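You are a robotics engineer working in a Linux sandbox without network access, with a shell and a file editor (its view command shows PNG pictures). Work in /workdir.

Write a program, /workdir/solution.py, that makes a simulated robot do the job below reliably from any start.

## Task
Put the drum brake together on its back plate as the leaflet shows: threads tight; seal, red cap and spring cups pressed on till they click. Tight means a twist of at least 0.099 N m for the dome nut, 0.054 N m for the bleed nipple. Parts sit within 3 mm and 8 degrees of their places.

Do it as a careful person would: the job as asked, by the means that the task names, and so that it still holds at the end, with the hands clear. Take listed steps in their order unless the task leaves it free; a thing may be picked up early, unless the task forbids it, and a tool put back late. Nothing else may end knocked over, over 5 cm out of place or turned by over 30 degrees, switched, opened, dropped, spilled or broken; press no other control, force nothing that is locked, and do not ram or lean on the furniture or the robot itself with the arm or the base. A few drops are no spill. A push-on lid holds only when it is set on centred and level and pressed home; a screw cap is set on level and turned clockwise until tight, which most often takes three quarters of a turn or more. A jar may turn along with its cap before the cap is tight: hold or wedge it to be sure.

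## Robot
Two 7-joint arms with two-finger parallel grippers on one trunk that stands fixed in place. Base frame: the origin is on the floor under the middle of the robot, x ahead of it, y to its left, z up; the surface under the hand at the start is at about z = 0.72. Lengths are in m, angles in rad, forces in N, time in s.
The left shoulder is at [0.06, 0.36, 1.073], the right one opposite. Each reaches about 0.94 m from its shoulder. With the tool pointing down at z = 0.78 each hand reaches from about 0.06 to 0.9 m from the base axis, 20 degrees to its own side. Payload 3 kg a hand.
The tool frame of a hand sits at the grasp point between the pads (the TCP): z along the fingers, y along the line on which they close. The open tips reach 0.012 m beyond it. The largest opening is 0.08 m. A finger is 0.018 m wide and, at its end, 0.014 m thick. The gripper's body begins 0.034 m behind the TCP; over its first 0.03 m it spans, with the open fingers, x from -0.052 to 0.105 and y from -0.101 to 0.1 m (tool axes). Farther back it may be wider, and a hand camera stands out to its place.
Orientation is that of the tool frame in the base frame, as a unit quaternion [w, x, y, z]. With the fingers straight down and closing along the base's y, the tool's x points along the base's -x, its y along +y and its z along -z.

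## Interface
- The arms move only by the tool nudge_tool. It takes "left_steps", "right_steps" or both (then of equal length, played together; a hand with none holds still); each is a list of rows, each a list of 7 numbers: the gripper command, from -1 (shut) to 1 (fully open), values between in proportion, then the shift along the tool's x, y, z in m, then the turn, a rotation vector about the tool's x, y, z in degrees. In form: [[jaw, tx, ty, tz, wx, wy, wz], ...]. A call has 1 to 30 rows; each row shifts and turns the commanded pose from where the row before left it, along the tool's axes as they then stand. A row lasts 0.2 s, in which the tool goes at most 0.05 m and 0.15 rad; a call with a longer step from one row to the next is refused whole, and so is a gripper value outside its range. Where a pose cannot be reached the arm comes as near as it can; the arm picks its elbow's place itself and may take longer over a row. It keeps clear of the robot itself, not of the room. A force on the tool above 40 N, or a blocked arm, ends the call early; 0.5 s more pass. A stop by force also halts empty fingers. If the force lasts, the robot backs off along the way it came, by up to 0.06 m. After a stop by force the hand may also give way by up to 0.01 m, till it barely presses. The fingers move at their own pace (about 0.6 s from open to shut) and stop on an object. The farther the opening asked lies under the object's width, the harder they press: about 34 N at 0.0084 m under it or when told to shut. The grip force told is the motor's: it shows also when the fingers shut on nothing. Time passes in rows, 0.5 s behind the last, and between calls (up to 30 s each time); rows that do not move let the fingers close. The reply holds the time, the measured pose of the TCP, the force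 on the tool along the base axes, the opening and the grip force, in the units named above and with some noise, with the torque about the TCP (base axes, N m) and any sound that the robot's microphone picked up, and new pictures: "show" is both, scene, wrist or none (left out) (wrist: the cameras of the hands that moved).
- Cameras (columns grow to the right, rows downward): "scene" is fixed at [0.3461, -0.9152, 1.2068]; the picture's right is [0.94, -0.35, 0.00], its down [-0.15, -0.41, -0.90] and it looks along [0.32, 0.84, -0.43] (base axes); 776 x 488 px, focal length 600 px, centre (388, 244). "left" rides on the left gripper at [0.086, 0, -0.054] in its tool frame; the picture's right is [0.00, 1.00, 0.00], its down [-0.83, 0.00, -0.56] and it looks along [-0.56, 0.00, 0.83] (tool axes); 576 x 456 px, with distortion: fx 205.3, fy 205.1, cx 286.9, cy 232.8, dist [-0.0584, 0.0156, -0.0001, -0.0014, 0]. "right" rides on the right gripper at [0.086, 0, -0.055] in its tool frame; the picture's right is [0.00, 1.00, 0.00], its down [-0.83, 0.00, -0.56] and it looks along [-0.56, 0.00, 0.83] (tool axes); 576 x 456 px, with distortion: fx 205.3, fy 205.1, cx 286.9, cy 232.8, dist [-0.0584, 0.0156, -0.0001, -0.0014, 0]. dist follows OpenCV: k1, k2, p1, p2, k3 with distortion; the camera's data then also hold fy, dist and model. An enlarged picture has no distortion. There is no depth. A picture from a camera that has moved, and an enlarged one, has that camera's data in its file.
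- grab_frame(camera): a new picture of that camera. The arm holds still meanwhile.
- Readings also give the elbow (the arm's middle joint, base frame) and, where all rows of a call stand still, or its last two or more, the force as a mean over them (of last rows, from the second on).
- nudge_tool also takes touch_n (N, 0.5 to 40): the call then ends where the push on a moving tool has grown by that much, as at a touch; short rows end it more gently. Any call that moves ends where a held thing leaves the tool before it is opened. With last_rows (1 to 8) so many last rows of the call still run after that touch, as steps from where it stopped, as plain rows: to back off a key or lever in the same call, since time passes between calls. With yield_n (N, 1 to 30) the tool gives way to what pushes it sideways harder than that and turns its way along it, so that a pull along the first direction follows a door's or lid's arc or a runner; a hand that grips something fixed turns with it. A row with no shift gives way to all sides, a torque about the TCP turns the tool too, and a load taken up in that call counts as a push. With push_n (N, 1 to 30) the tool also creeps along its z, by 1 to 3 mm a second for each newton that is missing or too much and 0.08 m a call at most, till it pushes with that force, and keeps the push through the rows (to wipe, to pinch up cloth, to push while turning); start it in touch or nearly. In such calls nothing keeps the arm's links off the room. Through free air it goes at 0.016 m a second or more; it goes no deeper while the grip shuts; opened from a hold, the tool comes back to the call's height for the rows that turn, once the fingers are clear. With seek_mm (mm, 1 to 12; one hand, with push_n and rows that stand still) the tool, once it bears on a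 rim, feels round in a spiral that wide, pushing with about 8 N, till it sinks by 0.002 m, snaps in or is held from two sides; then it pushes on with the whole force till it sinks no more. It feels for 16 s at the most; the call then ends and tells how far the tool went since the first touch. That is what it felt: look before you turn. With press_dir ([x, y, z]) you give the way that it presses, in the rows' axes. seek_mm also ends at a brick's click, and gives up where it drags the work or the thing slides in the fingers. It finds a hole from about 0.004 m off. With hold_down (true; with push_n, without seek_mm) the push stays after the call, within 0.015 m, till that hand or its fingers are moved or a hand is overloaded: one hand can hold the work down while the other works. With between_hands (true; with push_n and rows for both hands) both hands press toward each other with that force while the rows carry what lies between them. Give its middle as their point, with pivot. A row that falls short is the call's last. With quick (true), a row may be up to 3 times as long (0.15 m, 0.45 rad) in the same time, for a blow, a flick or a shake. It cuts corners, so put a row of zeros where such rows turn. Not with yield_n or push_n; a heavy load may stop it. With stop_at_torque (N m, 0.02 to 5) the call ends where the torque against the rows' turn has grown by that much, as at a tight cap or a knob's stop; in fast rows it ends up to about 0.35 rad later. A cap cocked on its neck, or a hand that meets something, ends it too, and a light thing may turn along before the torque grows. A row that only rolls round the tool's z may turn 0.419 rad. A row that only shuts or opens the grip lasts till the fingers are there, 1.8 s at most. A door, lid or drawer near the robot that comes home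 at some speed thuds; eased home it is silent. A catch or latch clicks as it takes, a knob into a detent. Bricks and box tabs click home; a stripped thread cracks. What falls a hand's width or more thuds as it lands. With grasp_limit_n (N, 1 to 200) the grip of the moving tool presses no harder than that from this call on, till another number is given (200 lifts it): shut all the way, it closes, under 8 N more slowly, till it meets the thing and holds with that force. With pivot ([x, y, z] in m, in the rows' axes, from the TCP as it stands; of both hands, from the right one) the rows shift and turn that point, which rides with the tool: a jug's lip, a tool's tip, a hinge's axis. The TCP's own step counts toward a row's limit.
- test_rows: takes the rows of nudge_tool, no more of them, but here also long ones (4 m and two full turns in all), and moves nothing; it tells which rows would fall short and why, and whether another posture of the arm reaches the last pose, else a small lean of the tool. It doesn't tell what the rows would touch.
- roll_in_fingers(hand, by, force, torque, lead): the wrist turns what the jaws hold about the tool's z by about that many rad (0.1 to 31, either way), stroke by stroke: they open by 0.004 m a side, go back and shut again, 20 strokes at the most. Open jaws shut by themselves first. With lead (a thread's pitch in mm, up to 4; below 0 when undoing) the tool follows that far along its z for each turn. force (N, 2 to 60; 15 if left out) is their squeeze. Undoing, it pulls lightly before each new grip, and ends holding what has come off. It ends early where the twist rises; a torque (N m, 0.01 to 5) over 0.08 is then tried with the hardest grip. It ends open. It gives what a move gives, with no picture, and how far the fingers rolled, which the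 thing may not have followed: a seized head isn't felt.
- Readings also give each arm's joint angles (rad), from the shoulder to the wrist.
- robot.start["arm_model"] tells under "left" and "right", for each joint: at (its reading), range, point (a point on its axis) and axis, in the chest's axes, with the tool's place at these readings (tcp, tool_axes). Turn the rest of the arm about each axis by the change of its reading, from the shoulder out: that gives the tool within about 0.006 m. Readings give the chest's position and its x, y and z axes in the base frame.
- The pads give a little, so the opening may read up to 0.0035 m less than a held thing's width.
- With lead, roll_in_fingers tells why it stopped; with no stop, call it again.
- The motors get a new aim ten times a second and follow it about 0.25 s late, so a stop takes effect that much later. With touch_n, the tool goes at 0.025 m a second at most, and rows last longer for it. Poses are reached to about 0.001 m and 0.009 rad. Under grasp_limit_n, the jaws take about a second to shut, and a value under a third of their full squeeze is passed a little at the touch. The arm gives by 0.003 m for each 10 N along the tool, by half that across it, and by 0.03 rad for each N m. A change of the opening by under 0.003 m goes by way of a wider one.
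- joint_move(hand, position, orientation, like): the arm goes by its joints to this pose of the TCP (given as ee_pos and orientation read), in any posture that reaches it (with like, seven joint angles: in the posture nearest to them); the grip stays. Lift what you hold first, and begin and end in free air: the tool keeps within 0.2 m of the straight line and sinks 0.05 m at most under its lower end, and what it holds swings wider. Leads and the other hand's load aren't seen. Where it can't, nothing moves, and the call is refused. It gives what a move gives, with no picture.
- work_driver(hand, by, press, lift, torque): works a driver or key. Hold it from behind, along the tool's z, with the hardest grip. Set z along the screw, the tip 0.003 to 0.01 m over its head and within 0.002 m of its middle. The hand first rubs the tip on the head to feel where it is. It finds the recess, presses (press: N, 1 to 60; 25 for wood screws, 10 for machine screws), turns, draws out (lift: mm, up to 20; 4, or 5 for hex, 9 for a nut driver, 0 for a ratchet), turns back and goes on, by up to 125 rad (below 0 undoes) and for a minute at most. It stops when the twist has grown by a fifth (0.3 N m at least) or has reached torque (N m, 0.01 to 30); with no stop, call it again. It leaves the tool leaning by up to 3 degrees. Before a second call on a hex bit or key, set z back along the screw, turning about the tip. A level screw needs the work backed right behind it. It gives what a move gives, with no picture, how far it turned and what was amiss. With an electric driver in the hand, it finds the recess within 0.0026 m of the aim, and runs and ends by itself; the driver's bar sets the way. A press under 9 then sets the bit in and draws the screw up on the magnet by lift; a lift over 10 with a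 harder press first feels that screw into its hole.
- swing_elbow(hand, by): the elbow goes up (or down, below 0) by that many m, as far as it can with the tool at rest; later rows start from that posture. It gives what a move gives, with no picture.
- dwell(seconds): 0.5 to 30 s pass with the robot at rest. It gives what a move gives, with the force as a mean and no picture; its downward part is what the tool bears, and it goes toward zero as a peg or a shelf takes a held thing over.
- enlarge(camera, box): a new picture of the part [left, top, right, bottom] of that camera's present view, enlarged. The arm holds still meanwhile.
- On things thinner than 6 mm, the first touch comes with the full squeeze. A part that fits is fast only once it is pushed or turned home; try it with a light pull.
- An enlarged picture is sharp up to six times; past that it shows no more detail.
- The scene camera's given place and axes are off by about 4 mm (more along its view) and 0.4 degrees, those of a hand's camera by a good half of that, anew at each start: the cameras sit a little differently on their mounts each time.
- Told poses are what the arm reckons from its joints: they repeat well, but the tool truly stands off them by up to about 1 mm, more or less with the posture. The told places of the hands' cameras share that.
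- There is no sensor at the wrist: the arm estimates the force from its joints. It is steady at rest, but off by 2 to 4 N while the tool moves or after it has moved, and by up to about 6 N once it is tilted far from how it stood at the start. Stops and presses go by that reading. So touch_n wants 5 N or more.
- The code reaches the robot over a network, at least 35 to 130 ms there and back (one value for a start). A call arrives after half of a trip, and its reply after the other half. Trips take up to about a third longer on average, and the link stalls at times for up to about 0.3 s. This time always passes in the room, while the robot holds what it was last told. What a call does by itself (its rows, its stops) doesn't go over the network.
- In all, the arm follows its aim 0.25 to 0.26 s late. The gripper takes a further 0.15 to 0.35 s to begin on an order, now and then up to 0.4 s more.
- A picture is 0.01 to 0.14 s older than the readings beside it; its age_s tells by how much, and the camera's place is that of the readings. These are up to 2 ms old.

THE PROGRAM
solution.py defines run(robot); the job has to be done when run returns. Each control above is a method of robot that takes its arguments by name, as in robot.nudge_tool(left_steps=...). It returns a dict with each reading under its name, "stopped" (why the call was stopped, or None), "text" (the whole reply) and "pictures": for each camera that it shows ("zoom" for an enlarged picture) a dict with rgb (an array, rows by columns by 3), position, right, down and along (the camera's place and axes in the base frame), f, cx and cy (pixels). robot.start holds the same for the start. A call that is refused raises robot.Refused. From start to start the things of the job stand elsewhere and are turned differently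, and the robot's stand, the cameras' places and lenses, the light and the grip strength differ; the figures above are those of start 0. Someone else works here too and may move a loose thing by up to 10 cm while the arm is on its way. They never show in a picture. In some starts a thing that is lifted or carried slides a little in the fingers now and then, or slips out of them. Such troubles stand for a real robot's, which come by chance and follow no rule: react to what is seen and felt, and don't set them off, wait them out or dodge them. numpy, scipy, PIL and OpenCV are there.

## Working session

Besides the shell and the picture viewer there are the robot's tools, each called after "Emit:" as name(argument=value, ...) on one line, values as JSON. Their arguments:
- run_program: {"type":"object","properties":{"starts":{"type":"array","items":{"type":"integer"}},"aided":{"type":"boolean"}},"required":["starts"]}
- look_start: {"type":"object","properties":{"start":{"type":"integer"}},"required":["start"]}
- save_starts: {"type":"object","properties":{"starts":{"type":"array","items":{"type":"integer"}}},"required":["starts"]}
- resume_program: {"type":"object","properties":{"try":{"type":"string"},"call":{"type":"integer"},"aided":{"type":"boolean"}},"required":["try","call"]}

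Start 0 reads:
time: 0.0
left_ee_pos: [0.6578, 0.0164, 1.0576]
left_orientation: [0.0, -0.001, 1.0, 0.0]
left_force: [0.0, 0.0, 0.0]
left_moment: [0.0, 0.0, 0.0]
left_grip_width: 0.0799
left_gripper_force: 0.0
left_joint angles: [0.454, 0.456, 0.086, 1.471, -0.04, 1.215, 0.546]
left_elbow: [0.2479, 0.2598, 1.3208]
right_ee_pos: [0.4029, -0.353, 1.0723]
right_orientation: [-0.001, 0.0, 1.0, 0.0]
right_force: [0.0, 0.0, 0.0]
right_moment: [0.0, 0.0, 0.0]
right_grip_width: 0.0799
right_gripper_force: 0.2
right_joint angles: [0.002, -0.653, 0.017, 2.679, 0.012, 1.117, 0.01]
right_elbow: [-0.066, -0.359, 1.374]
chest position: [-0.0, 0.0001, 1.073]
chest axes: [[1.0, 0.0, 0.0], [0.0, 1.0, 0.0], [0.0, 0.0, 1.0]]
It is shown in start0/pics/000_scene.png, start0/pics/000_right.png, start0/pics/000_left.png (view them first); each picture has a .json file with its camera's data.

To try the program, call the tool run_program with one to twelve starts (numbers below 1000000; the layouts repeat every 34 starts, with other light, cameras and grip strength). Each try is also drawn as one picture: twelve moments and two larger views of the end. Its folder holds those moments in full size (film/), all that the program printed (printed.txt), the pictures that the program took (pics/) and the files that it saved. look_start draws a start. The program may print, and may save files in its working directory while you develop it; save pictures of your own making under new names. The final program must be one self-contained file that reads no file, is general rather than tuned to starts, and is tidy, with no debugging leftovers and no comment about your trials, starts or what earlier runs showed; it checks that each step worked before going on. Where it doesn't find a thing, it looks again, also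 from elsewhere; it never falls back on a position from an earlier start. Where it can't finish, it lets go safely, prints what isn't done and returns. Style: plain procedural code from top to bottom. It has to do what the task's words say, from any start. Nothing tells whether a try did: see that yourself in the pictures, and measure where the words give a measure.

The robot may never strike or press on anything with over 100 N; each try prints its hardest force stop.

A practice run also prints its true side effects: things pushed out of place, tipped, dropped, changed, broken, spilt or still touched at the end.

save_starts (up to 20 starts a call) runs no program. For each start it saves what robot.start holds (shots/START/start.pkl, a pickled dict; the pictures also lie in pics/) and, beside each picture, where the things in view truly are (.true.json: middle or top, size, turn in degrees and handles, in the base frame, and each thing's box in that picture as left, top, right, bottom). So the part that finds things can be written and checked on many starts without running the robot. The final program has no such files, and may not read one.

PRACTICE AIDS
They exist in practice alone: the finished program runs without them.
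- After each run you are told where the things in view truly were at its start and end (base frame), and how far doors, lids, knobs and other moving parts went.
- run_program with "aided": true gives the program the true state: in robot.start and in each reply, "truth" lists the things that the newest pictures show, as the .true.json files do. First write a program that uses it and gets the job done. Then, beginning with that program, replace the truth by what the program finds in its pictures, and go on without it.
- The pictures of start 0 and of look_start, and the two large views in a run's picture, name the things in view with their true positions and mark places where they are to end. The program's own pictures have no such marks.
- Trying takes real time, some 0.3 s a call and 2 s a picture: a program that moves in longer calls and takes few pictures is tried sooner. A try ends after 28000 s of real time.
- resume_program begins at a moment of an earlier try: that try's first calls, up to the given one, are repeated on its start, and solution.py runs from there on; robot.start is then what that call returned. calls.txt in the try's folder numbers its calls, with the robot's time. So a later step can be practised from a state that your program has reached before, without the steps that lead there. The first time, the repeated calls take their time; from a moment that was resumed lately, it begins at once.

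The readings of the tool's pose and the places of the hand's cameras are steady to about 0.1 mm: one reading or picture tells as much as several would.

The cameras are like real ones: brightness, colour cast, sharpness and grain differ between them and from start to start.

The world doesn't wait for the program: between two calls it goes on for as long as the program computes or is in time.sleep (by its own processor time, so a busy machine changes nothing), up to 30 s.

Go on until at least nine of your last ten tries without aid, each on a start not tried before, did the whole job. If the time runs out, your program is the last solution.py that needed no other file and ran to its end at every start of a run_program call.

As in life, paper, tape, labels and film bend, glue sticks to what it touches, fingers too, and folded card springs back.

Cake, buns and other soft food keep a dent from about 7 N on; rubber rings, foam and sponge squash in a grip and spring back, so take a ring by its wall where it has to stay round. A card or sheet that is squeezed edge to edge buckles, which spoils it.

```bash
cd /workdir; ls -laR . | head -50; cat start0/pics/*.json; nproc; free -g; python3 -c "import cv2, scipy, numpy; print(cv2.__version__, scipy.__version__, numpy.__version__)"; pip list 2>/dev/null
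```

```text
.:
total 16
drwxr-xr-x  4 agent agent 4096 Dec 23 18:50 .
drwxr-xr-x 22 root  root  4096 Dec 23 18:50 ..
drwxr-xr-x  2 agent agent 4096 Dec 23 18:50 pics
drwxr-xr-x  3 agent agent 4096 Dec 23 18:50 start0

./pics:
total 8
drwxr-xr-x 2 agent agent 4096 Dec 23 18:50 .
drwxr-xr-x 4 agent agent 4096 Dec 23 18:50 ..

./start0:
total 12
drwxr-xr-x 3 agent agent 4096 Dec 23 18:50 .
drwxr-xr-x 4 agent agent 4096 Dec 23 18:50 ..
drwxr-xr-x 2 agent agent 4096 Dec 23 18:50 pics

./start0/pics:
total 1500
drwxr-xr-x 2 agent agent   4096 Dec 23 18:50 .
drwxr-xr-x 3 agent agent   4096 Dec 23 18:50 ..
-rw-r--r-- 1 agent agent    276 Jan  1  1970 000_left.json
-rw-r--r-- 1 agent agent 427160 Jan  1  1970 000_left.png
-rw-r--r-- 1 agent agent    273 Jan  1  1970 000_right.json
-rw-r--r-- 1 agent agent 396046 Jan  1  1970 000_right.png
-rw-r--r-- 1 agent agent    198 Jan  1  1970 000_scene.json
-rw-r--r-- 1 agent agent 684195 Jan  1  1970 000_scene.png
{"position": [0.5721, 0.0174, 1.1128], "right": [-0.0017, 1.0, -0.0004], "down": [0.8266, 0.0015, 0.5628], "along": [0.5628, 0.0006, -0.8266], "f": 205.3, "cx": 286.9, "cy": 232.8, "fy": 205.1, "dist": [-0.0584, 0.0156, -0.0001, -0.0014, 0], "model": "radial", "age_s": 0.023}{"position": [0.3172, -0.3525, 1.1268], "right": [0.0, 1.0, 0.0009], "down": [0.8277, -0.0005, 0.5611], "along": [0.5611, 0.0008, -0.8277], "f": 205.3, "cx": 286.9, "cy": 232.8, "fy": 205.1, "dist": [-0.0584, 0.0156, -0.0001, -0.0014, 0], "model": "radial", "age_s": 0.024}{"position": [0.3461, -0.9152, 1.2068], "right": [0.935, -0.3546, 0.0], "down": [-0.1537, -0.4054, -0.9011], "along": [0.3195, 0.8426, -0.4335], "f": 600.1, "cx": 388.0, "cy": 244.0, "age_s": 0.044}2
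               total        used        free      shared  buff/cache   available
Mem:               3           0           3           0           0           3
Swap:              0           0           0
4.12.0 1.16.1 2.3.5
```

View /workdir/start0/pics/000_scene.png

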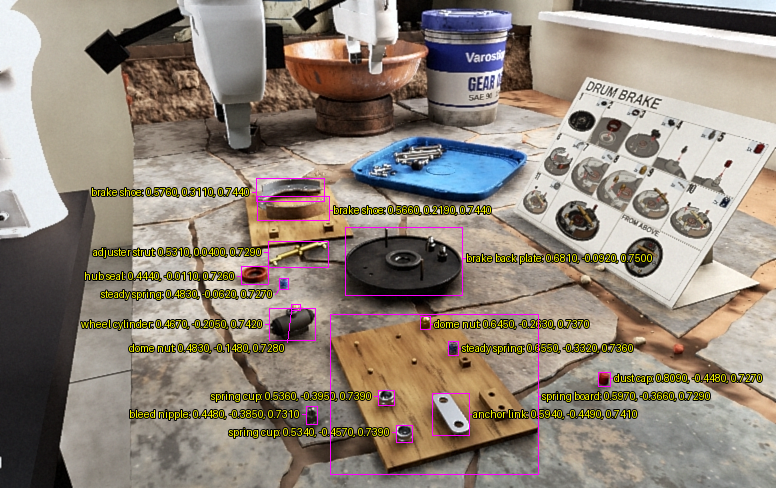

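View /workdir/start0/pics/000_right.png

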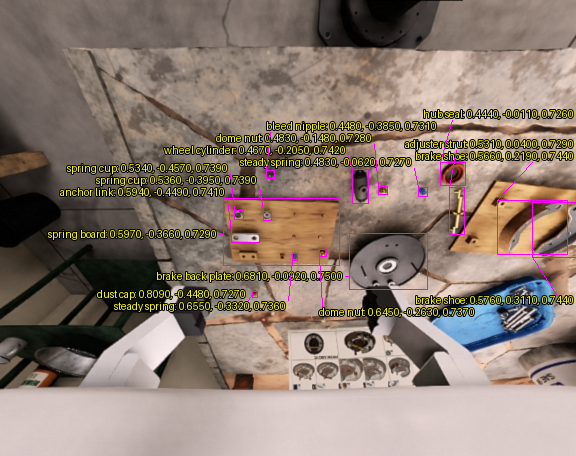

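View /workdir/start0/pics/000_left.png

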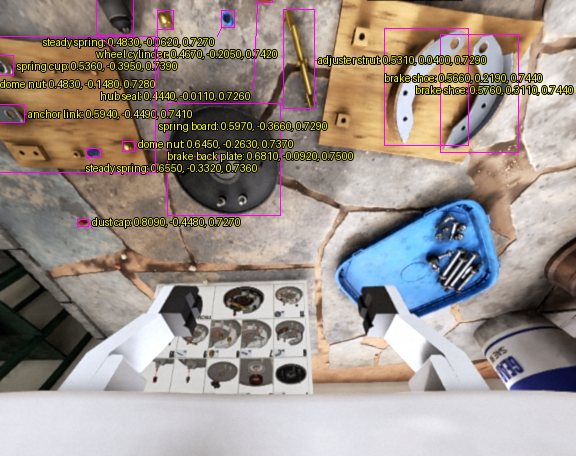

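Emit:
save_starts(starts=[0,1,2,3,4,5,6,7,8,9,10,11,12,13,14,15,16,17,18,19])

```text
shots/0: start.pkl, pics/000_scene.true.json, pics/000_right.true.json, pics/000_left.true.json
shots/1: start.pkl, pics/000_scene.true.json, pics/000_right.true.json, pics/000_left.true.json
shots/2: start.pkl, pics/000_scene.true.json, pics/000_right.true.json, pics/000_left.true.json
shots/3: start.pkl, pics/000_scene.true.json, pics/000_right.true.json, pics/000_left.true.json
shots/4: start.pkl, pics/000_scene.true.json, pics/000_right.true.json, pics/000_left.true.json
shots/5: start.pkl, pics/000_scene.true.json, pics/000_right.true.json, pics/000_left.true.json
shots/6: start.pkl, pics/000_scene.true.json, pics/000_right.true.json, pics/000_left.true.json
shots/7: start.pkl, pics/000_scene.true.json, pics/000_right.true.json, pics/000_left.true.json
shots/8: start.pkl, pics/000_scene.true.json, pics/000_right.true.json, pics/000_left.true.json
shots/9: start.pkl, pics/000_scene.true.json, pics/000_right.true.json, pics/000_left.true.json
shots/10: start.pkl, pics/000_scene.true.json, pics/000_right.true.json, pics/000_left.true.json
shots/11: start.pkl, pics/000_scene.true.json, pics/000_right.true.json, pics/000_left.true.json
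shots/12: start.pkl, pics/000_scene.true.json, pics/000_right.true.json, pics/000_left.true.json
shots/13: start.pkl, pics/000_scene.true.json, pics/000_right.true.json, pics/000_left.true.json
shots/14: start.pkl, pics/000_scene.true.json, pics/000_right.true.json, pics/000_left.true.json
shots/15: start.pkl, pics/000_scene.true.json, pics/000_right.true.json, pics/000_left.true.json
shots/16: start.pkl, pics/000_scene.true.json, pics/000_right.true.json, pics/000_left.true.json
shots/17: start.pkl, pics/000_scene.true.json, pics/000_right.true.json, pics/000_left.true.json
shots/18: start.pkl, pics/000_scene.true.json, pics/000_right.true.json, pics/000_left.true.json
shots/19: start.pkl, pics/000_scene.true.json, pics/000_right.true.json, pics/000_left.true.json
```

```bash
cd /workdir; cat > solution.py <<'EOF'
import numpy as np, pickle
from PIL import Image
def run(robot):
    print({k:(v if k not in('pictures',) else None) for k,v in robot.start.items()})
    boxes=[[510,70,776,320],[550,90,680,180],[640,110,770,210],[530,130,660,215],[620,160,750,245],[515,180,620,250],[600,210,700,290],[340,215,470,300]]
    for i,b in enumerate(boxes):
        r=robot.enlarge(camera='scene',box=b)
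        print(r['text'])
        Image.fromarray(r['pictures']['zoom']['rgb']).save(f'z{i}.png')
EOF
```

```text
(no output)
```

Emit:
run_program(starts=[0], aided=true)

```text
start 0: the program ran to its end; ended at 3 s after 8 calls; force stops 0; side effects: none; picture: runs/002_start0/film.png
truly, at the start (base frame, m): brake back plate middle [0.681, -0.092, 0.75], turned 95.0 degrees; brake shoe middle [0.576, 0.311, 0.744], turned 84.0 degrees; steady spring middle [0.655, -0.332, 0.736], turned -26.0 degrees; brake shoe middle [0.566, 0.219, 0.744], turned -96.0 degrees; steady spring middle [0.483, -0.062, 0.727], turned -6.0 degrees; adjuster strut middle [0.531, 0.04, 0.729], turned 19.0 degrees; anchor link middle [0.594, -0.449, 0.741], turned -92.0 degrees; wheel cylinder middle [0.467, -0.205, 0.742], turned -165.0 degrees; dome nut middle [0.483, -0.148, 0.728], turned 121.0 degrees; spring cup middle [0.536, -0.395, 0.739], turned -92.0 degrees; dome nut middle [0.645, -0.263, 0.737], turned 8.0 degrees; spring cup middle [0.534, -0.457, 0.739], turned -92.0 degrees; bleed nipple middle [0.448, -0.385, 0.731], turned -38.0 degrees; dust cap middle [0.809, -0.448, 0.727], turned -2.0 degrees; hub seal middle [0.444, -0.011, 0.726], turned 166.0 degrees; spring board middle [0.597, -0.366, 0.729], turned -92.0 degrees
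truly, at the end (base frame, m): brake back plate middle [0.681, -0.092, 0.75], turned 95.0 degrees; brake shoe middle [0.576, 0.311, 0.744], turned 84.0 degrees; steady spring middle [0.655, -0.332, 0.736], turned -26.0 degrees; brake shoe middle [0.566, 0.219, 0.744], turned -96.0 degrees; steady spring middle [0.483, -0.062, 0.727], turned -6.0 degrees; adjuster strut middle [0.531, 0.04, 0.729], turned 19.0 degrees; anchor link middle [0.594, -0.449, 0.741], turned -92.0 degrees; wheel cylinder middle [0.467, -0.205, 0.742], turned -165.0 degrees; dome nut middle [0.483, -0.148, 0.728], turned 121.0 degrees; spring cup middle [0.536, -0.395, 0.739], turned -92.0 degrees; dome nut middle [0.645, -0.263, 0.737], turned 8.0 degrees; spring cup middle [0.534, -0.457, 0.739], turned -92.0 degrees; bleed nipple middle [0.448, -0.385, 0.731], turned -38.0 degrees; dust cap middle [0.809, -0.448, 0.727], turned -2.0 degrees; hub seal middle [0.444, -0.011, 0.726], turned 166.0 degrees; spring board middle [0.597, -0.366, 0.729], turned -92.0 degrees
48, -0.385, 0.731], 'size': [0.014, 0.012, 0.023], 'yaw': -38.0, 'tilt': 0, 'foot_top_z': [0.72, 0.743]}, {'name': 'dust cap', 'centre': [0.809, -0.448, 0.727], 'size': [0.013, 0.013, 0.014], 'yaw': -2.0, 'tilt': 0, 'foot_top_z': [0.72, 0.734]}, {'name': 'hub seal', 'centre': [0.444, -0.011, 0.726], 'size': [0.043, 0.042, 0.012], 'yaw': 166.0, 'tilt': 0, 'foot_top_z': [0.72, 0.732]}, {'name': 'spring board', 'centre': [0.597, -0.366, 0.729], 'size': [0.25, 0.18, 0.019], 'yaw': -92.0, 'tilt': 0, 'foot_top_z': [0.72, 0.739]}], 'pictures': None, 'arm_model': {'left': {'at': [0.45326, 0.45536, 0.08587, 1.47201, -0.03997, 1.21527, 0.54559], 'range': [[-2.86234, 2.86234], [-1.72788, 1.72788], [-2.86234, 2.86234], [0.10472, 3.03687],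 [-2.86234, 2.86234], [-0.57596, 3.12414], [-3.64774, 2.07694]], 'point': [[0.06, 0.36, 0.0], [0.06, 0.36, 0.0], [0.1849, 0.2991, 0.2838], [0.2482, 0.2604, 0.2477], [0.5824, 0.062, 0.1915], [0.5824, 0.062, 0.1915], [0.6578, 0.0163, 0.0846]], 'axis': [[0.0, 0.0, -1.0], [0.438, 0.899, 0.0], [-0.3954, 0.1926, -0.8981], [0.5055, 0.862, -0.0377], [-0.8021, 0.4856, 0.3475], [0.5178, 0.8555, -0.0002], [-0.0004, 0.0005, 1.0]], 'slides': [False, False, False, False, False, False, False], 'tcp': [0.6578, 0.0163, -0.0154], 'tool_axes': [[-1.0, -0.0013, -0.0004], [-0.0013, 1.0, -0.0005], [0.0004, -0.0005, -1.0]]}, 'right': {'at': [0.00157, -0.65258, 0.0171, 2.67838, 0.01239, 1.11701, 0.01012], 'range': [[-2.86234, 2.86234], [-1.72788, 1.72788], [-2.86234, 2.86234], [0.10472, 3.03687], [-2.86234, 2.86234], [-0.57596, 3.12414], [-3.64774, 2.07694]], 'point': [[0.06, -0.36, 0.0], [0.06, -0.36, 0.0], [-0.1319, -0.3603, 0.2511], [-0.0663, -0.3588, 0.3012], [0.3148, -0.354, 0.2065], [0.3148, -0.354, 0.2065], [0.4027, -0.353, 0.0994]], 'axis': [[0.0, 0.0, 1.0], [-0.0016, 1.0, 0.0], [-0.6072, -0.001, 0.7945], [-0.0153, 0.9998, -0.0104], [0.8982, 0.0091, -0.4395], [-0.0099, 1.0, 0.0006], [-0.0013, 0.0006, -1.0]], 'slides': [False, False, False, False, False, False, False], 'tcp': [0.4025, -0.353, -0.0006], 'tool_axes': [[-1.0, 0.0003, 0.0013], [0.0003, 1.0, 0.0006], [-0.0013, 0.0006, -1.0]]}}}
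1.95 times; it has an f, cx and cy of its own
5.42 times; it has an f, cx and cy of its own
4.88 times; it has an f, cx and cy of its own
5.74 times; it has an f, cx and cy of its own
5.74 times; it has an f, cx and cy of its own
6.97 times; it has an f, cx and cy of its own
6.10 times; it has an f, cx and cy of its own
5.74 times; it has an f, cx and cy of its own
```

```bash
cd /workdir; ls -R runs/002_start0; head -c 5000 runs/002_start0/printed.txt; cat shots/0/pics/000_scene.true.json; cat runs/002_start0/calls.txt
```

```text
runs/002_start0:
calls.txt
film
film.png
pics
printed.txt
solution.py
z0.png
z1.png
z2.png
z3.png
z4.png
z5.png
z6.png
z7.png

runs/002_start0/film:
00_0s.png
01_0s.png
02_0s.png
03_0s.png
04_0s.png
05_0s.png
06_3s.png
07_3s.png
08_3s.png
09_3s.png
10_3s.png
11_3s.png

runs/002_start0/pics:
000_left.json
000_left.png
000_right.json
000_right.png
000_scene.json
000_scene.png
001_zoom.json
001_zoom.png
002_zoom.json
002_zoom.png
003_zoom.json
003_zoom.png
004_zoom.json
004_zoom.png
005_zoom.json
005_zoom.png
006_zoom.json
006_zoom.png
007_zoom.json
007_zoom.png
008_zoom.json
008_zoom.png
{'stopped': None, 'text': 'time: 0.0\nleft_ee_pos: [0.6578, 0.0164, 1.0576]\nleft_orientation: [0.0, -0.001, 1.0, 0.0]\nleft_force: [0.0, 0.0, 0.0]\nleft_moment: [0.0, 0.0, 0.0]\nleft_grip_width: 0.0799\nleft_gripper_force: 0.0\nleft_joint angles: [0.454, 0.456, 0.086, 1.471, -0.04, 1.215, 0.546]\nleft_elbow: [0.2479, 0.2598, 1.3208]\nright_ee_pos: [0.4029, -0.353, 1.0723]\nright_orientation: [-0.001, 0.0, 1.0, 0.0]\nright_force: [0.0, 0.0, 0.0]\nright_moment: [0.0, 0.0, 0.0]\nright_grip_width: 0.0799\nright_gripper_force: 0.2\nright_joint angles: [0.002, -0.653, 0.017, 2.679, 0.012, 1.117, 0.01]\nright_elbow: [-0.066, -0.359, 1.374]\nchest position: [-0.0, 0.0001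, 1.073]\nchest axes: [[1.0, 0.0, 0.0], [0.0, 1.0, 0.0], [0.0, 0.0, 1.0]]', 'time': 0.0, 'left_ee_pos': [0.6578, 0.0164, 1.0576], 'left_orientation': [0.0, -0.001, 1.0, 0.0], 'left_force': [0.0, 0.0, 0.0], 'left_moment': [0.0, 0.0, 0.0], 'left_grip_width': 0.0799, 'left_gripper_force': 0.0, 'left_joint angles': [0.454, 0.456, 0.086, 1.471, -0.04, 1.215, 0.546], 'left_elbow': [0.2479, 0.2598, 1.3208], 'right_ee_pos': [0.4029, -0.353, 1.0723], 'right_orientation': [-0.001, 0.0, 1.0, 0.0], 'right_force': [0.0, 0.0, 0.0], 'right_moment': [0.0, 0.0, 0.0], 'right_grip_width': 0.0799, 'right_gripper_force': 0.2, 'right_joint angles': [0.002, -0.653, 0.017, 2.679, 0.012, 1.117, 0.01], 'right_elbow': [-0.066, -0.359, 1.374], 'chest position': [-0.0, 0.0001, 1.073], 'chest axes': [[1.0, 0.0, 0.0], [0.0, 1.0, 0.0], [0.0, 0.0, 1.0]], 'truth': [{'name': 'brake back plate', 'centre': [0.681, -0.092, 0.75], 'size': [0.196, 0.196, 0.06], 'yaw': 95.0, 'tilt': 0, 'foot_top_z': [0.72, 0.78]}, {'name': 'brake shoe', 'centre': [0.576, 0.311, 0.744], 'size': [0.078, 0.148, 0.03], 'yaw': 84.0, 'tilt': 180, 'foot_top_z': [0.729, 0.759]}, {'name': 'steady spring', 'centre': [0.655, -0.332, 0.736], 'size': [0.013, 0.013, 0.014], 'yaw': -26.0, 'tilt': 0, 'foot_top_z': [0.729, 0.743]}, {'name': 'brake shoe', 'centre': [0.566, 0.219, 0.744], 'size': [0.078, 0.148, 0.03], 'yaw': -96.0, 'tilt': 0, 'foot_top_z': [0.729, 0.759]}, {'name': 'steady spring', 'centre': [0.483, -0.062, 0.727], 'size': [0.013, 0.013, 0.014], 'yaw': -6.0, 'tilt': 0, 'foot_top_z': [0.72, 0.734]}, {'name': 'adjuster strut', 'centre': [0.531, 0.04, 0.729], 'size': [0.12, 0.02, 0.023], 'yaw': 19.0, 'tilt': 50, 'foot_top_z': [0.714, 0.744]}, {'name': 'anchor link', 'centre': [0.594, -0.449, 0.741], 'size': [0.066, 0.022, 0.004], 'yaw':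 -92.0, 'tilt': 0, 'foot_top_z': [0.739, 0.743]}, {'name': 'wheel cylinder', 'centre': [0.467, -0.205, 0.742], 'size': [0.068, 0.026, 0.044], 'yaw': -165.0, 'tilt': 0, 'foot_top_z': [0.72, 0.764]}, {'name': 'dome nut', 'centre': [0.483, -0.148, 0.728], 'size': [0.016, 0.014, 0.017], 'yaw': 121.0, 'tilt': 0, 'foot_top_z': [0.72, 0.737]}, {'name': 'spring cup', 'centre': [0.536, -0.395, 0.739], 'size': [0.018, 0.018, 0.008], 'yaw': -92.0, 'tilt': 0, 'foot_top_z': [0.735, 0.743]}, {'name': 'dome nut', 'centre': [0.645, -0.263, 0.737], 'size': [0.016, 0.014, 0.017], 'yaw': 8.0, 'tilt': 0, 'foot_top_z': [0.729, 0.746]}, {'name': 'spring cup', 'centre': [0.534, -0.457, 0.739], 'size': [0.018, 0.018, 0.008], 'yaw': -92.0, 'tilt': 0, 'foot_top_z': [0.735, 0.743]}, {'name': 'bleed nipple', 'centre': [0.448, -0.385, 0.731], 'size': [0.014, 0.012, 0.023], 'yaw': -38.0, 'tilt': 0, 'foot_top_z': [0.72, 0.743]}, {'name': 'dust cap', 'centre': [0.809, -0.448, 0.727], 'size': [0.013, 0.013, 0.014], 'yaw': -2.0, 'tilt': 0, 'foot_top_z': [0.72, 0.734]}, {'name': 'hub seal', 'centre': [0.444, -0.011, 0.726], 'size': [0.043, 0.042, 0.012], 'yaw': 166.0, 'tilt': 0, 'foot_top_z': [0.72, 0.732]}, {'name': 'spring board', 'centre': [0.597, -0.366, 0.729], 'size': [0.25, 0.18, 0.019], 'yaw': -92.0, 'tilt': 0, 'foot_top_z': [0.72, 0.739]}], 'pictures': None, 'arm_model': {'left': {'at': [0.45326, 0.45536, 0.08587, 1.47201, -0.03997, 1.21527, 0.54559], 'range': [[-2.86234, 2.86234], [-1.72788, 1.72788], [-2.86234, 2.86234], [0.10472, 3.03687], [-2.86234, 2.86234], [-0.57596, 3.12414], [-3.64774, 2.07694]], 'point': [[0.06, 0.36, 0.0], [0.06, 0.36, 0.0], [0.1849, 0.2991, 0.2838], [0.2482, 0.2604, 0.2477], [0.5824, 0.062, 0.1915], [0.5824, 0.062, 0.1915], [0.6578, 0.0163, 0.0846]], 'axis': [[0.0, 0.0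, -1.0], [0.438, 0.899, 0.0], [-0.3954, 0.1926, -0.8981], [0.5055, 0.862, -0.0377], [-0.8021, 0.4856, 0.3475], [0.5178, 0.8555, -0.0002], [-0.0004, 0.0005, 1.0]], 'slides': [False, False, False, False, False, False, False], 'tcp': [0.6578, 0.0163, -0.0154], 'tool_axes': [[-1.0, -0.0013, -0.0004], [-0.0013, 1.0, -0.0005], [0.0004, -0.0005, -1.0]]}, 'right': {'at': [0.00157, -0.65258, 0.0171, 2.67838, 0.01239, 1.11701, 0.01012], 'range': [[-2.86234, 2.86234], [-1.72788, 1.72788], [-2.86234, 2.86234], [0.10472, 3.03687], [-2.86234, 2.86234], [-0.57596, 3.12414], [-3.64774, 2.07694]], 'point': [[0.06, -0.36, 0.0], [0.06, -0.36, 0.0], [-0.1319, -0.3603, 0.2511], [-0.0663, -0.3588, 0.3012], [0.3148, -0.354, 0.2065], [{"time_s": 0.0, "things": [{"name": "brake back plate", "centre": [0.681, -0.092, 0.75], "size": [0.196, 0.196, 0.06], "yaw": 95.0, "tilt": 0, "foot_top_z": [0.72, 0.78], "box": [345, 227, 462, 295]}, {"name": "brake shoe", "centre": [0.576, 0.311, 0.744], "size": [0.078, 0.148, 0.03], "yaw": 84.0, "tilt": 180, "foot_top_z": [0.729, 0.759], "box": [256, 178, 324, 201]}, {"name": "steady spring", "centre": [0.655, -0.332, 0.736], "size": [0.013, 0.013, 0.014], "yaw": -26.0, "tilt": 0, "foot_top_z": [0.729, 0.743], "box": [448, 341, 458, 355]}, {"name": "brake shoe", "centre": [0.566, 0.219, 0.744], "size": [0.078, 0.148, 0.03], "yaw": -96.0, "tilt": 0, "foot_top_z": [0.729, 0.759], "box": [257, 196, 329, 220]}, {"name": "steady spring", "centre": [0.483, -0.062, 0.727], "size": [0.013, 0.013, 0.014], "yaw": -6.0, "tilt": 0, "foot_top_z": [0.72, 0.734], "box": [279, 278, 288, 289]}, {"name": "adjuster strut", "centre": [0.531, 0.04, 0.729], "size": [0.12, 0.02, 0.023], "yaw": 19.0, "tilt": 50, "foot_top_z": [0.714, 0.744], "box": [268, 241, 328, 267]}, {"name": "anchor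 link", "centre": [0.594, -0.449, 0.741], "size": [0.066, 0.022, 0.004], "yaw": -92.0, "tilt": 0, "foot_top_z": [0.739, 0.743], "box": [432, 393, 469, 435]}, {"name": "wheel cylinder", "centre": [0.467, -0.205, 0.742], "size": [0.068, 0.026, 0.044], "yaw": -165.0, "tilt": 0, "foot_top_z": [0.72, 0.764], "box": [269, 308, 315, 340]}, {"name": "dome nut", "centre": [0.483, -0.148, 0.728], "size": [0.016, 0.014, 0.017], "yaw": 121.0, "tilt": 0, "foot_top_z": [0.72, 0.737], "box": [291, 304, 300, 310]}, {"name": "spring cup", "centre": [0.536, -0.395, 0.739], "size": [0.018, 0.018, 0.008], "yaw": -92.0, "tilt": 0, "foot_top_z": [0.735, 0.743], "box": [378, 390, 394, 405]}, {"name": "dome nut", "centre": [0.645, -0.263, 0.737], "size": [0.016, 0.014, 0.017], "yaw": 8.0, "tilt": 0, "foot_top_z": [0.729, 0.746], "box": [420, 316, 430, 329]}, {"name": "spring cup", "centre": [0.534, -0.457, 0.739], "size": [0.018, 0.018, 0.008], "yaw": -92.0, "tilt": 0, "foot_top_z": [0.735, 0.743], "box": [396, 425, 412, 442]}, {"name": "bleed nipple", "centre": [0.448, -0.385, 0.731], "size": [0.014, 0.012, 0.023], "yaw": -38.0, "tilt": 0, "foot_top_z": [0.72, 0.743], "box": [306, 406, 317, 424]}, {"name": "dust cap", "centre": [0.809, -0.448, 0.727], "size": [0.013, 0.013, 0.014], "yaw": -2.0, "tilt": 0, "foot_top_z": [0.72, 0.734], "box": [598, 372, 610, 386]}, {"name": "hub seal", "centre": [0.444, -0.011, 0.726], "size": [0.043, 0.042, 0.012], "yaw": 166.0, "tilt": 0, "foot_top_z": [0.72, 0.732], "box": [241, 266, 268, 284]}, {"name": "spring board", "centre": [0.597, -0.366, 0.729], "size": [0.25, 0.18, 0.019], "yaw": -92.0, "tilt": 0, "foot_top_z": [0.72, 0.739], "box": [330, 314, 538, 474]}]}1 0.1 s enlarge
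2 0.4 s enlarge
3 0.7 s enlarge
4 1.1 s enlarge
5 1.5 s enlarge
6 1.8 s enlarge
7 2.2 s enlarge
8 2.6 s enlarge
```

View /workdir/runs/002_start0/z0.png

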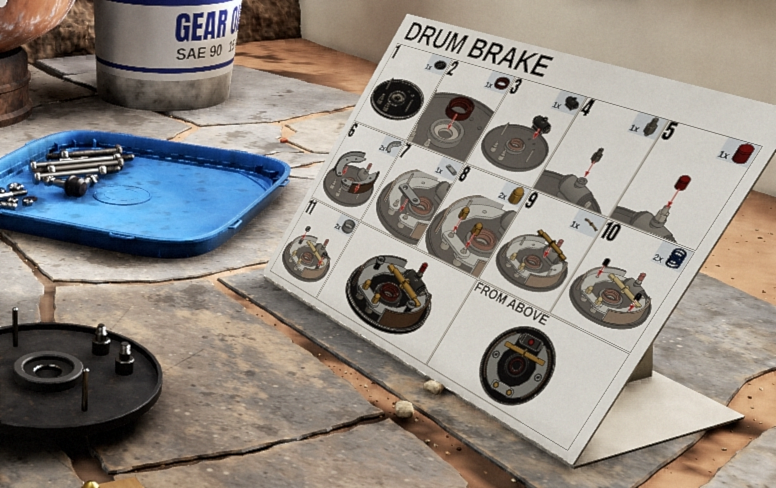

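View /workdir/runs/002_start0/z1.png

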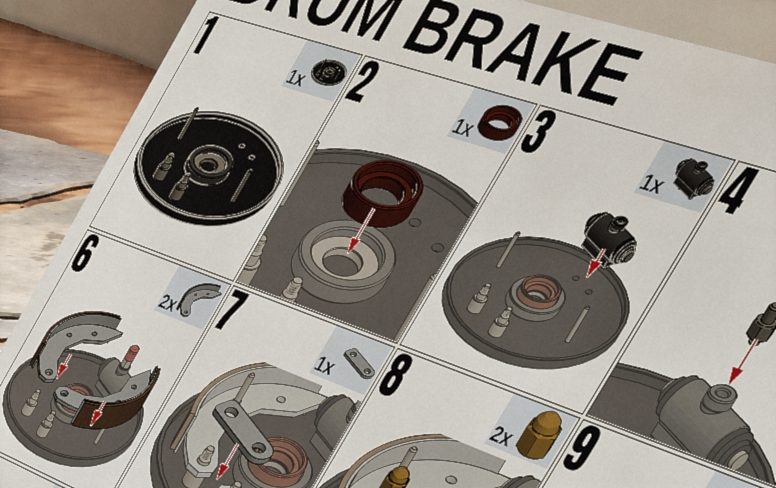

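View /workdir/runs/002_start0/z4.png

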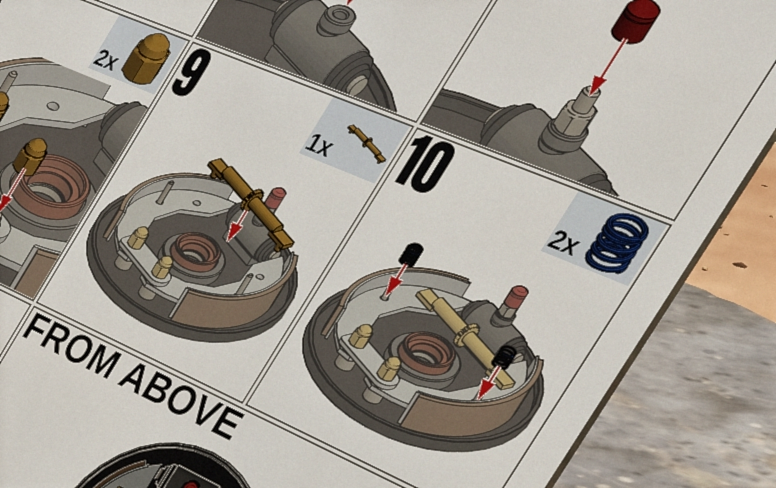

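View /workdir/runs/002_start0/z7.png

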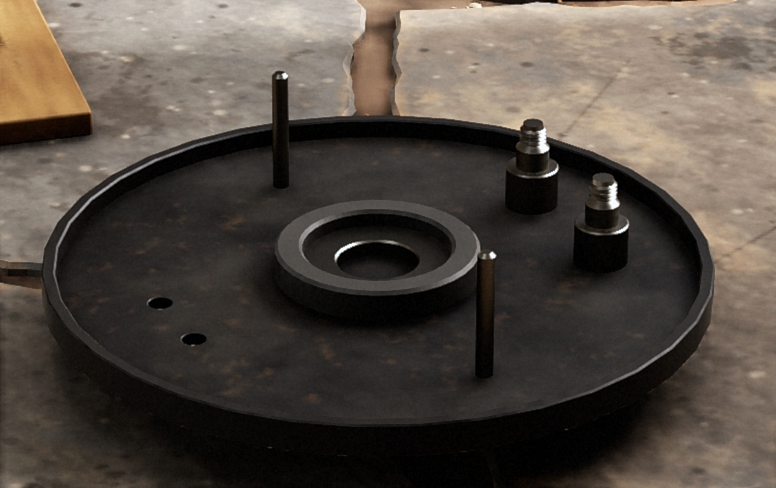

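View /workdir/runs/002_start0/z3.png

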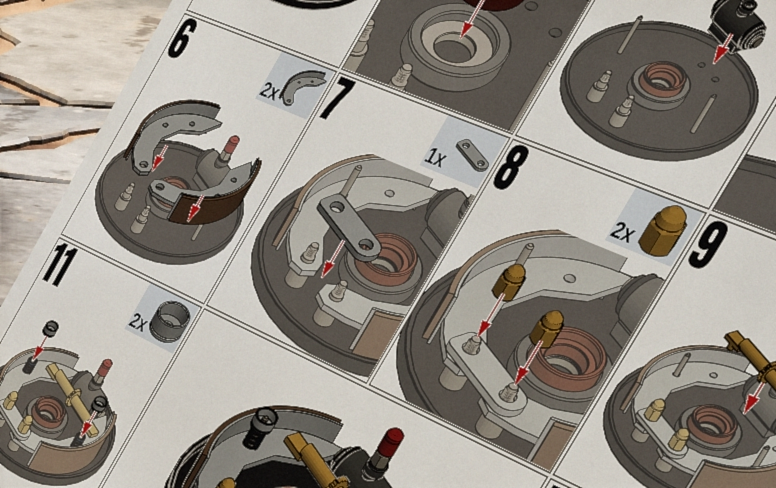

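View /workdir/runs/002_start0/z5.png

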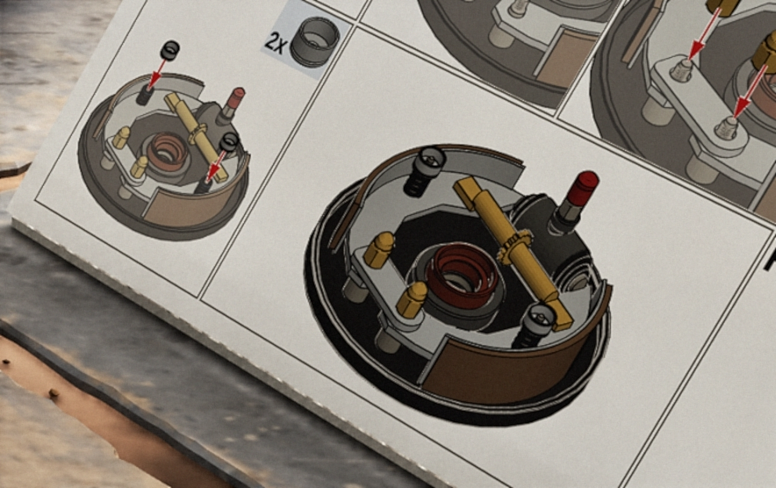

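View /workdir/runs/002_start0/z6.png

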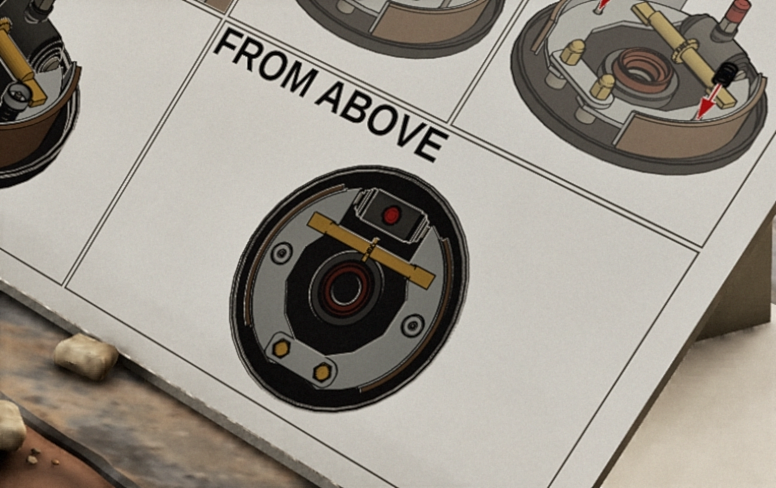

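```bash
cd /workdir; python3 - <<'EOF'
import pickle,json
for s in range(20):
    d=pickle.load(open(f'shots/{s}/start.pkl','rb'))
    print(s,d['left_ee_pos'],d['right_ee_pos'],d['pictures']['scene']['position'], d['pictures']['scene']['f'],d['pictures']['left']['f'],d['pictures']['left'].get('dist'))
print(d.keys(), d['pictures']['left'].keys())
EOF
```

```text
0 [0.6578, 0.0164, 1.0576] [0.4029, -0.353, 1.0723] [ 0.3461 -0.9152  1.2068] 600.1 205.3 [-0.0584  0.0156 -0.0001 -0.0014  0.    ]
1 [0.5951, 0.2312, 0.9708] [0.6264, -0.2752, 1.0696] [ 0.4939 -0.8066  1.1886] 637.6 205.3 [-0.0584  0.0156 -0.0001 -0.0014  0.    ]
2 [0.516, 0.0992, 1.0382] [0.458, -0.3117, 1.0648] [ 0.0107 -0.6727  1.0394] 659.9 205.3 [-0.0584  0.0156 -0.0001 -0.0014  0.    ]
3 [0.5575, 0.1055, 1.0552] [0.462, -0.3269, 1.0288] [ 0.0685 -0.6587  1.1543] 582.9 205.3 [-0.0584  0.0156 -0.0001 -0.0014  0.    ]
4 [0.6625, 0.1082, 1.0468] [0.3848, -0.3534, 0.9928] [ 0.3679 -1.2096  1.3564] 670.4 205.3 [-0.0584  0.0156 -0.0001 -0.0014  0.    ]
5 [0.5495, 0.2122, 1.005] [0.5652, -0.2732, 1.0171] [0.1231 0.8769 1.1455] 611.1 205.3 [-0.0584  0.0156 -0.0001 -0.0014  0.    ]
6 [0.6075, 0.1106, 0.9752] [0.481, -0.2541, 1.0388] [ 0.1885 -0.8125  1.2302] 517.6 205.3 [-0.0584  0.0156 -0.0001 -0.0014  0.    ]
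7 [0.4801, 0.0692, 1.0124] [0.5448, -0.3577, 1.0612] [ 0.4126 -0.917   1.0767] 648.5 205.3 [-0.0584  0.0156 -0.0001 -0.0014  0.    ]
8 [0.5489, 0.2374, 1.0652] [0.5808, -0.3011, 0.9797] [ 0.0807 -1.0571  1.0901] 670.4 205.3 [-0.0584  0.0156 -0.0001 -0.0014  0.    ]
9 [0.6309, 0.2314, 0.9795] [0.5325, -0.228, 1.074] [ 0.3208 -0.8164  1.1386] 599.8 205.3 [-0.0584  0.0156 -0.0001 -0.0014  0.    ]
10 [0.4762, 0.2411, 1.032] [0.5891, -0.275, 1.0623] [ 0.2205 -0.649   1.2001] 535.5 205.3 [-0.0584  0.0156 -0.0001 -0.0014  0.    ]
11 [0.5768, 0.164, 1.0346] [0.4604, -0.3527, 0.9954] [ 0.341  -0.8258  1.0597] 654.6 205.3 [-0.0584  0.0156 -0.0001 -0.0014  0.    ]
12 [0.5198, 0.1408, 0.9757] [0.5312, -0.3736, 1.0113] [ 0.1138 -0.7335  1.0367] 670.4 205.3 [-0.0584  0.0156 -0.0001 -0.0014  0.    ]
13 [0.499, 0.2563, 1.0471] [0.5784, -0.2803, 0.9964] [ 0.5618 -0.8314  1.0485] 597.6 205.3 [-0.0584  0.0156 -0.0001 -0.0014  0.    ]
14 [0.6197, 0.2945, 0.9844] [0.4787, -0.193, 1.0552] [ 0.3538 -0.7821  1.2002] 604.7 205.3 [-0.0584  0.0156 -0.0001 -0.0014  0.    ]
15 [0.5343, 0.077, 0.9664] [0.4115, -0.326, 1.0317] [ 0.3163 -0.8116  1.2086] 580.5 205.3 [-0.0584  0.0156 -0.0001 -0.0014  0.    ]
16 [0.6706, 0.1218, 0.9767] [0.5072, -0.3923, 1.0657] [ 0.1697 -0.7169  1.2326] 670.1 205.3 [-0.0584  0.0156 -0.0001 -0.0014  0.    ]
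17 [0.52, 0.0374, 0.9973] [0.4522, -0.3406, 1.0112] [ 0.4455 -0.8743  1.2398] 568.6 205.3 [-0.0584  0.0156 -0.0001 -0.0014  0.    ]
18 [0.6411, 0.2226, 1.001] [0.4963, -0.3325, 1.0765] [ 0.4242 -0.798   1.1063] 626.5 205.3 [-0.0584  0.0156 -0.0001 -0.0014  0.    ]
19 [0.5269, 0.2287, 1.0178] [0.5736, -0.3594, 0.9779] [0.6139 0.9931 1.0923] 634.1 205.3 [-0.0584  0.0156 -0.0001 -0.0014  0.    ]
dict_keys(['stopped', 'text', 'time', 'left_ee_pos', 'left_orientation', 'left_force', 'left_moment', 'left_grip_width', 'left_gripper_force', 'left_joint angles', 'left_elbow', 'right_ee_pos', 'right_orientation', 'right_force', 'right_moment', 'right_grip_width', 'right_gripper_force', 'right_joint angles', 'right_elbow', 'chest position', 'chest axes', 'pictures', 'arm_model']) dict_keys(['position', 'right', 'down', 'along', 'f', 'cx', 'cy', 'fy', 'dist', 'model', 'age_s', 'rgb'])
```

```bash
cd /workdir; mkdir -p dev; python3 - <<'EOF'
import pickle,json,numpy as np
from PIL import Image
for k in range(0,20,4):
    ims=[]
    for s in range(k,k+4):
        d=pickle.load(open(f'shots/{s}/start.pkl','rb'))
        ims.append(d['pictures']['scene']['rgb'])
    Image.fromarray(np.vstack([np.hstack(ims[:2]),np.hstack(ims[2:])])).save(f'dev/scenes{k}.png')
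for s in range(20):
    T={}
    for c in ('scene','left','right'):
        for t in json.load(open(f'shots/{s}/pics/000_{c}.true.json'))[0]['things']:
            T[(t['name'],tuple(t['centre']))]=t
    print('--',s,len(T))
    for k in sorted(T):
        t=T[k]; print('   ',t['name'],t['centre'],t['size'],t['yaw'],t['tilt'],t['foot_top_z']) if s<4 else None
EOF
```

```text
Traceback (most recent call last):
  File "<stdin>", line 12, in <module>
KeyError: 0
```

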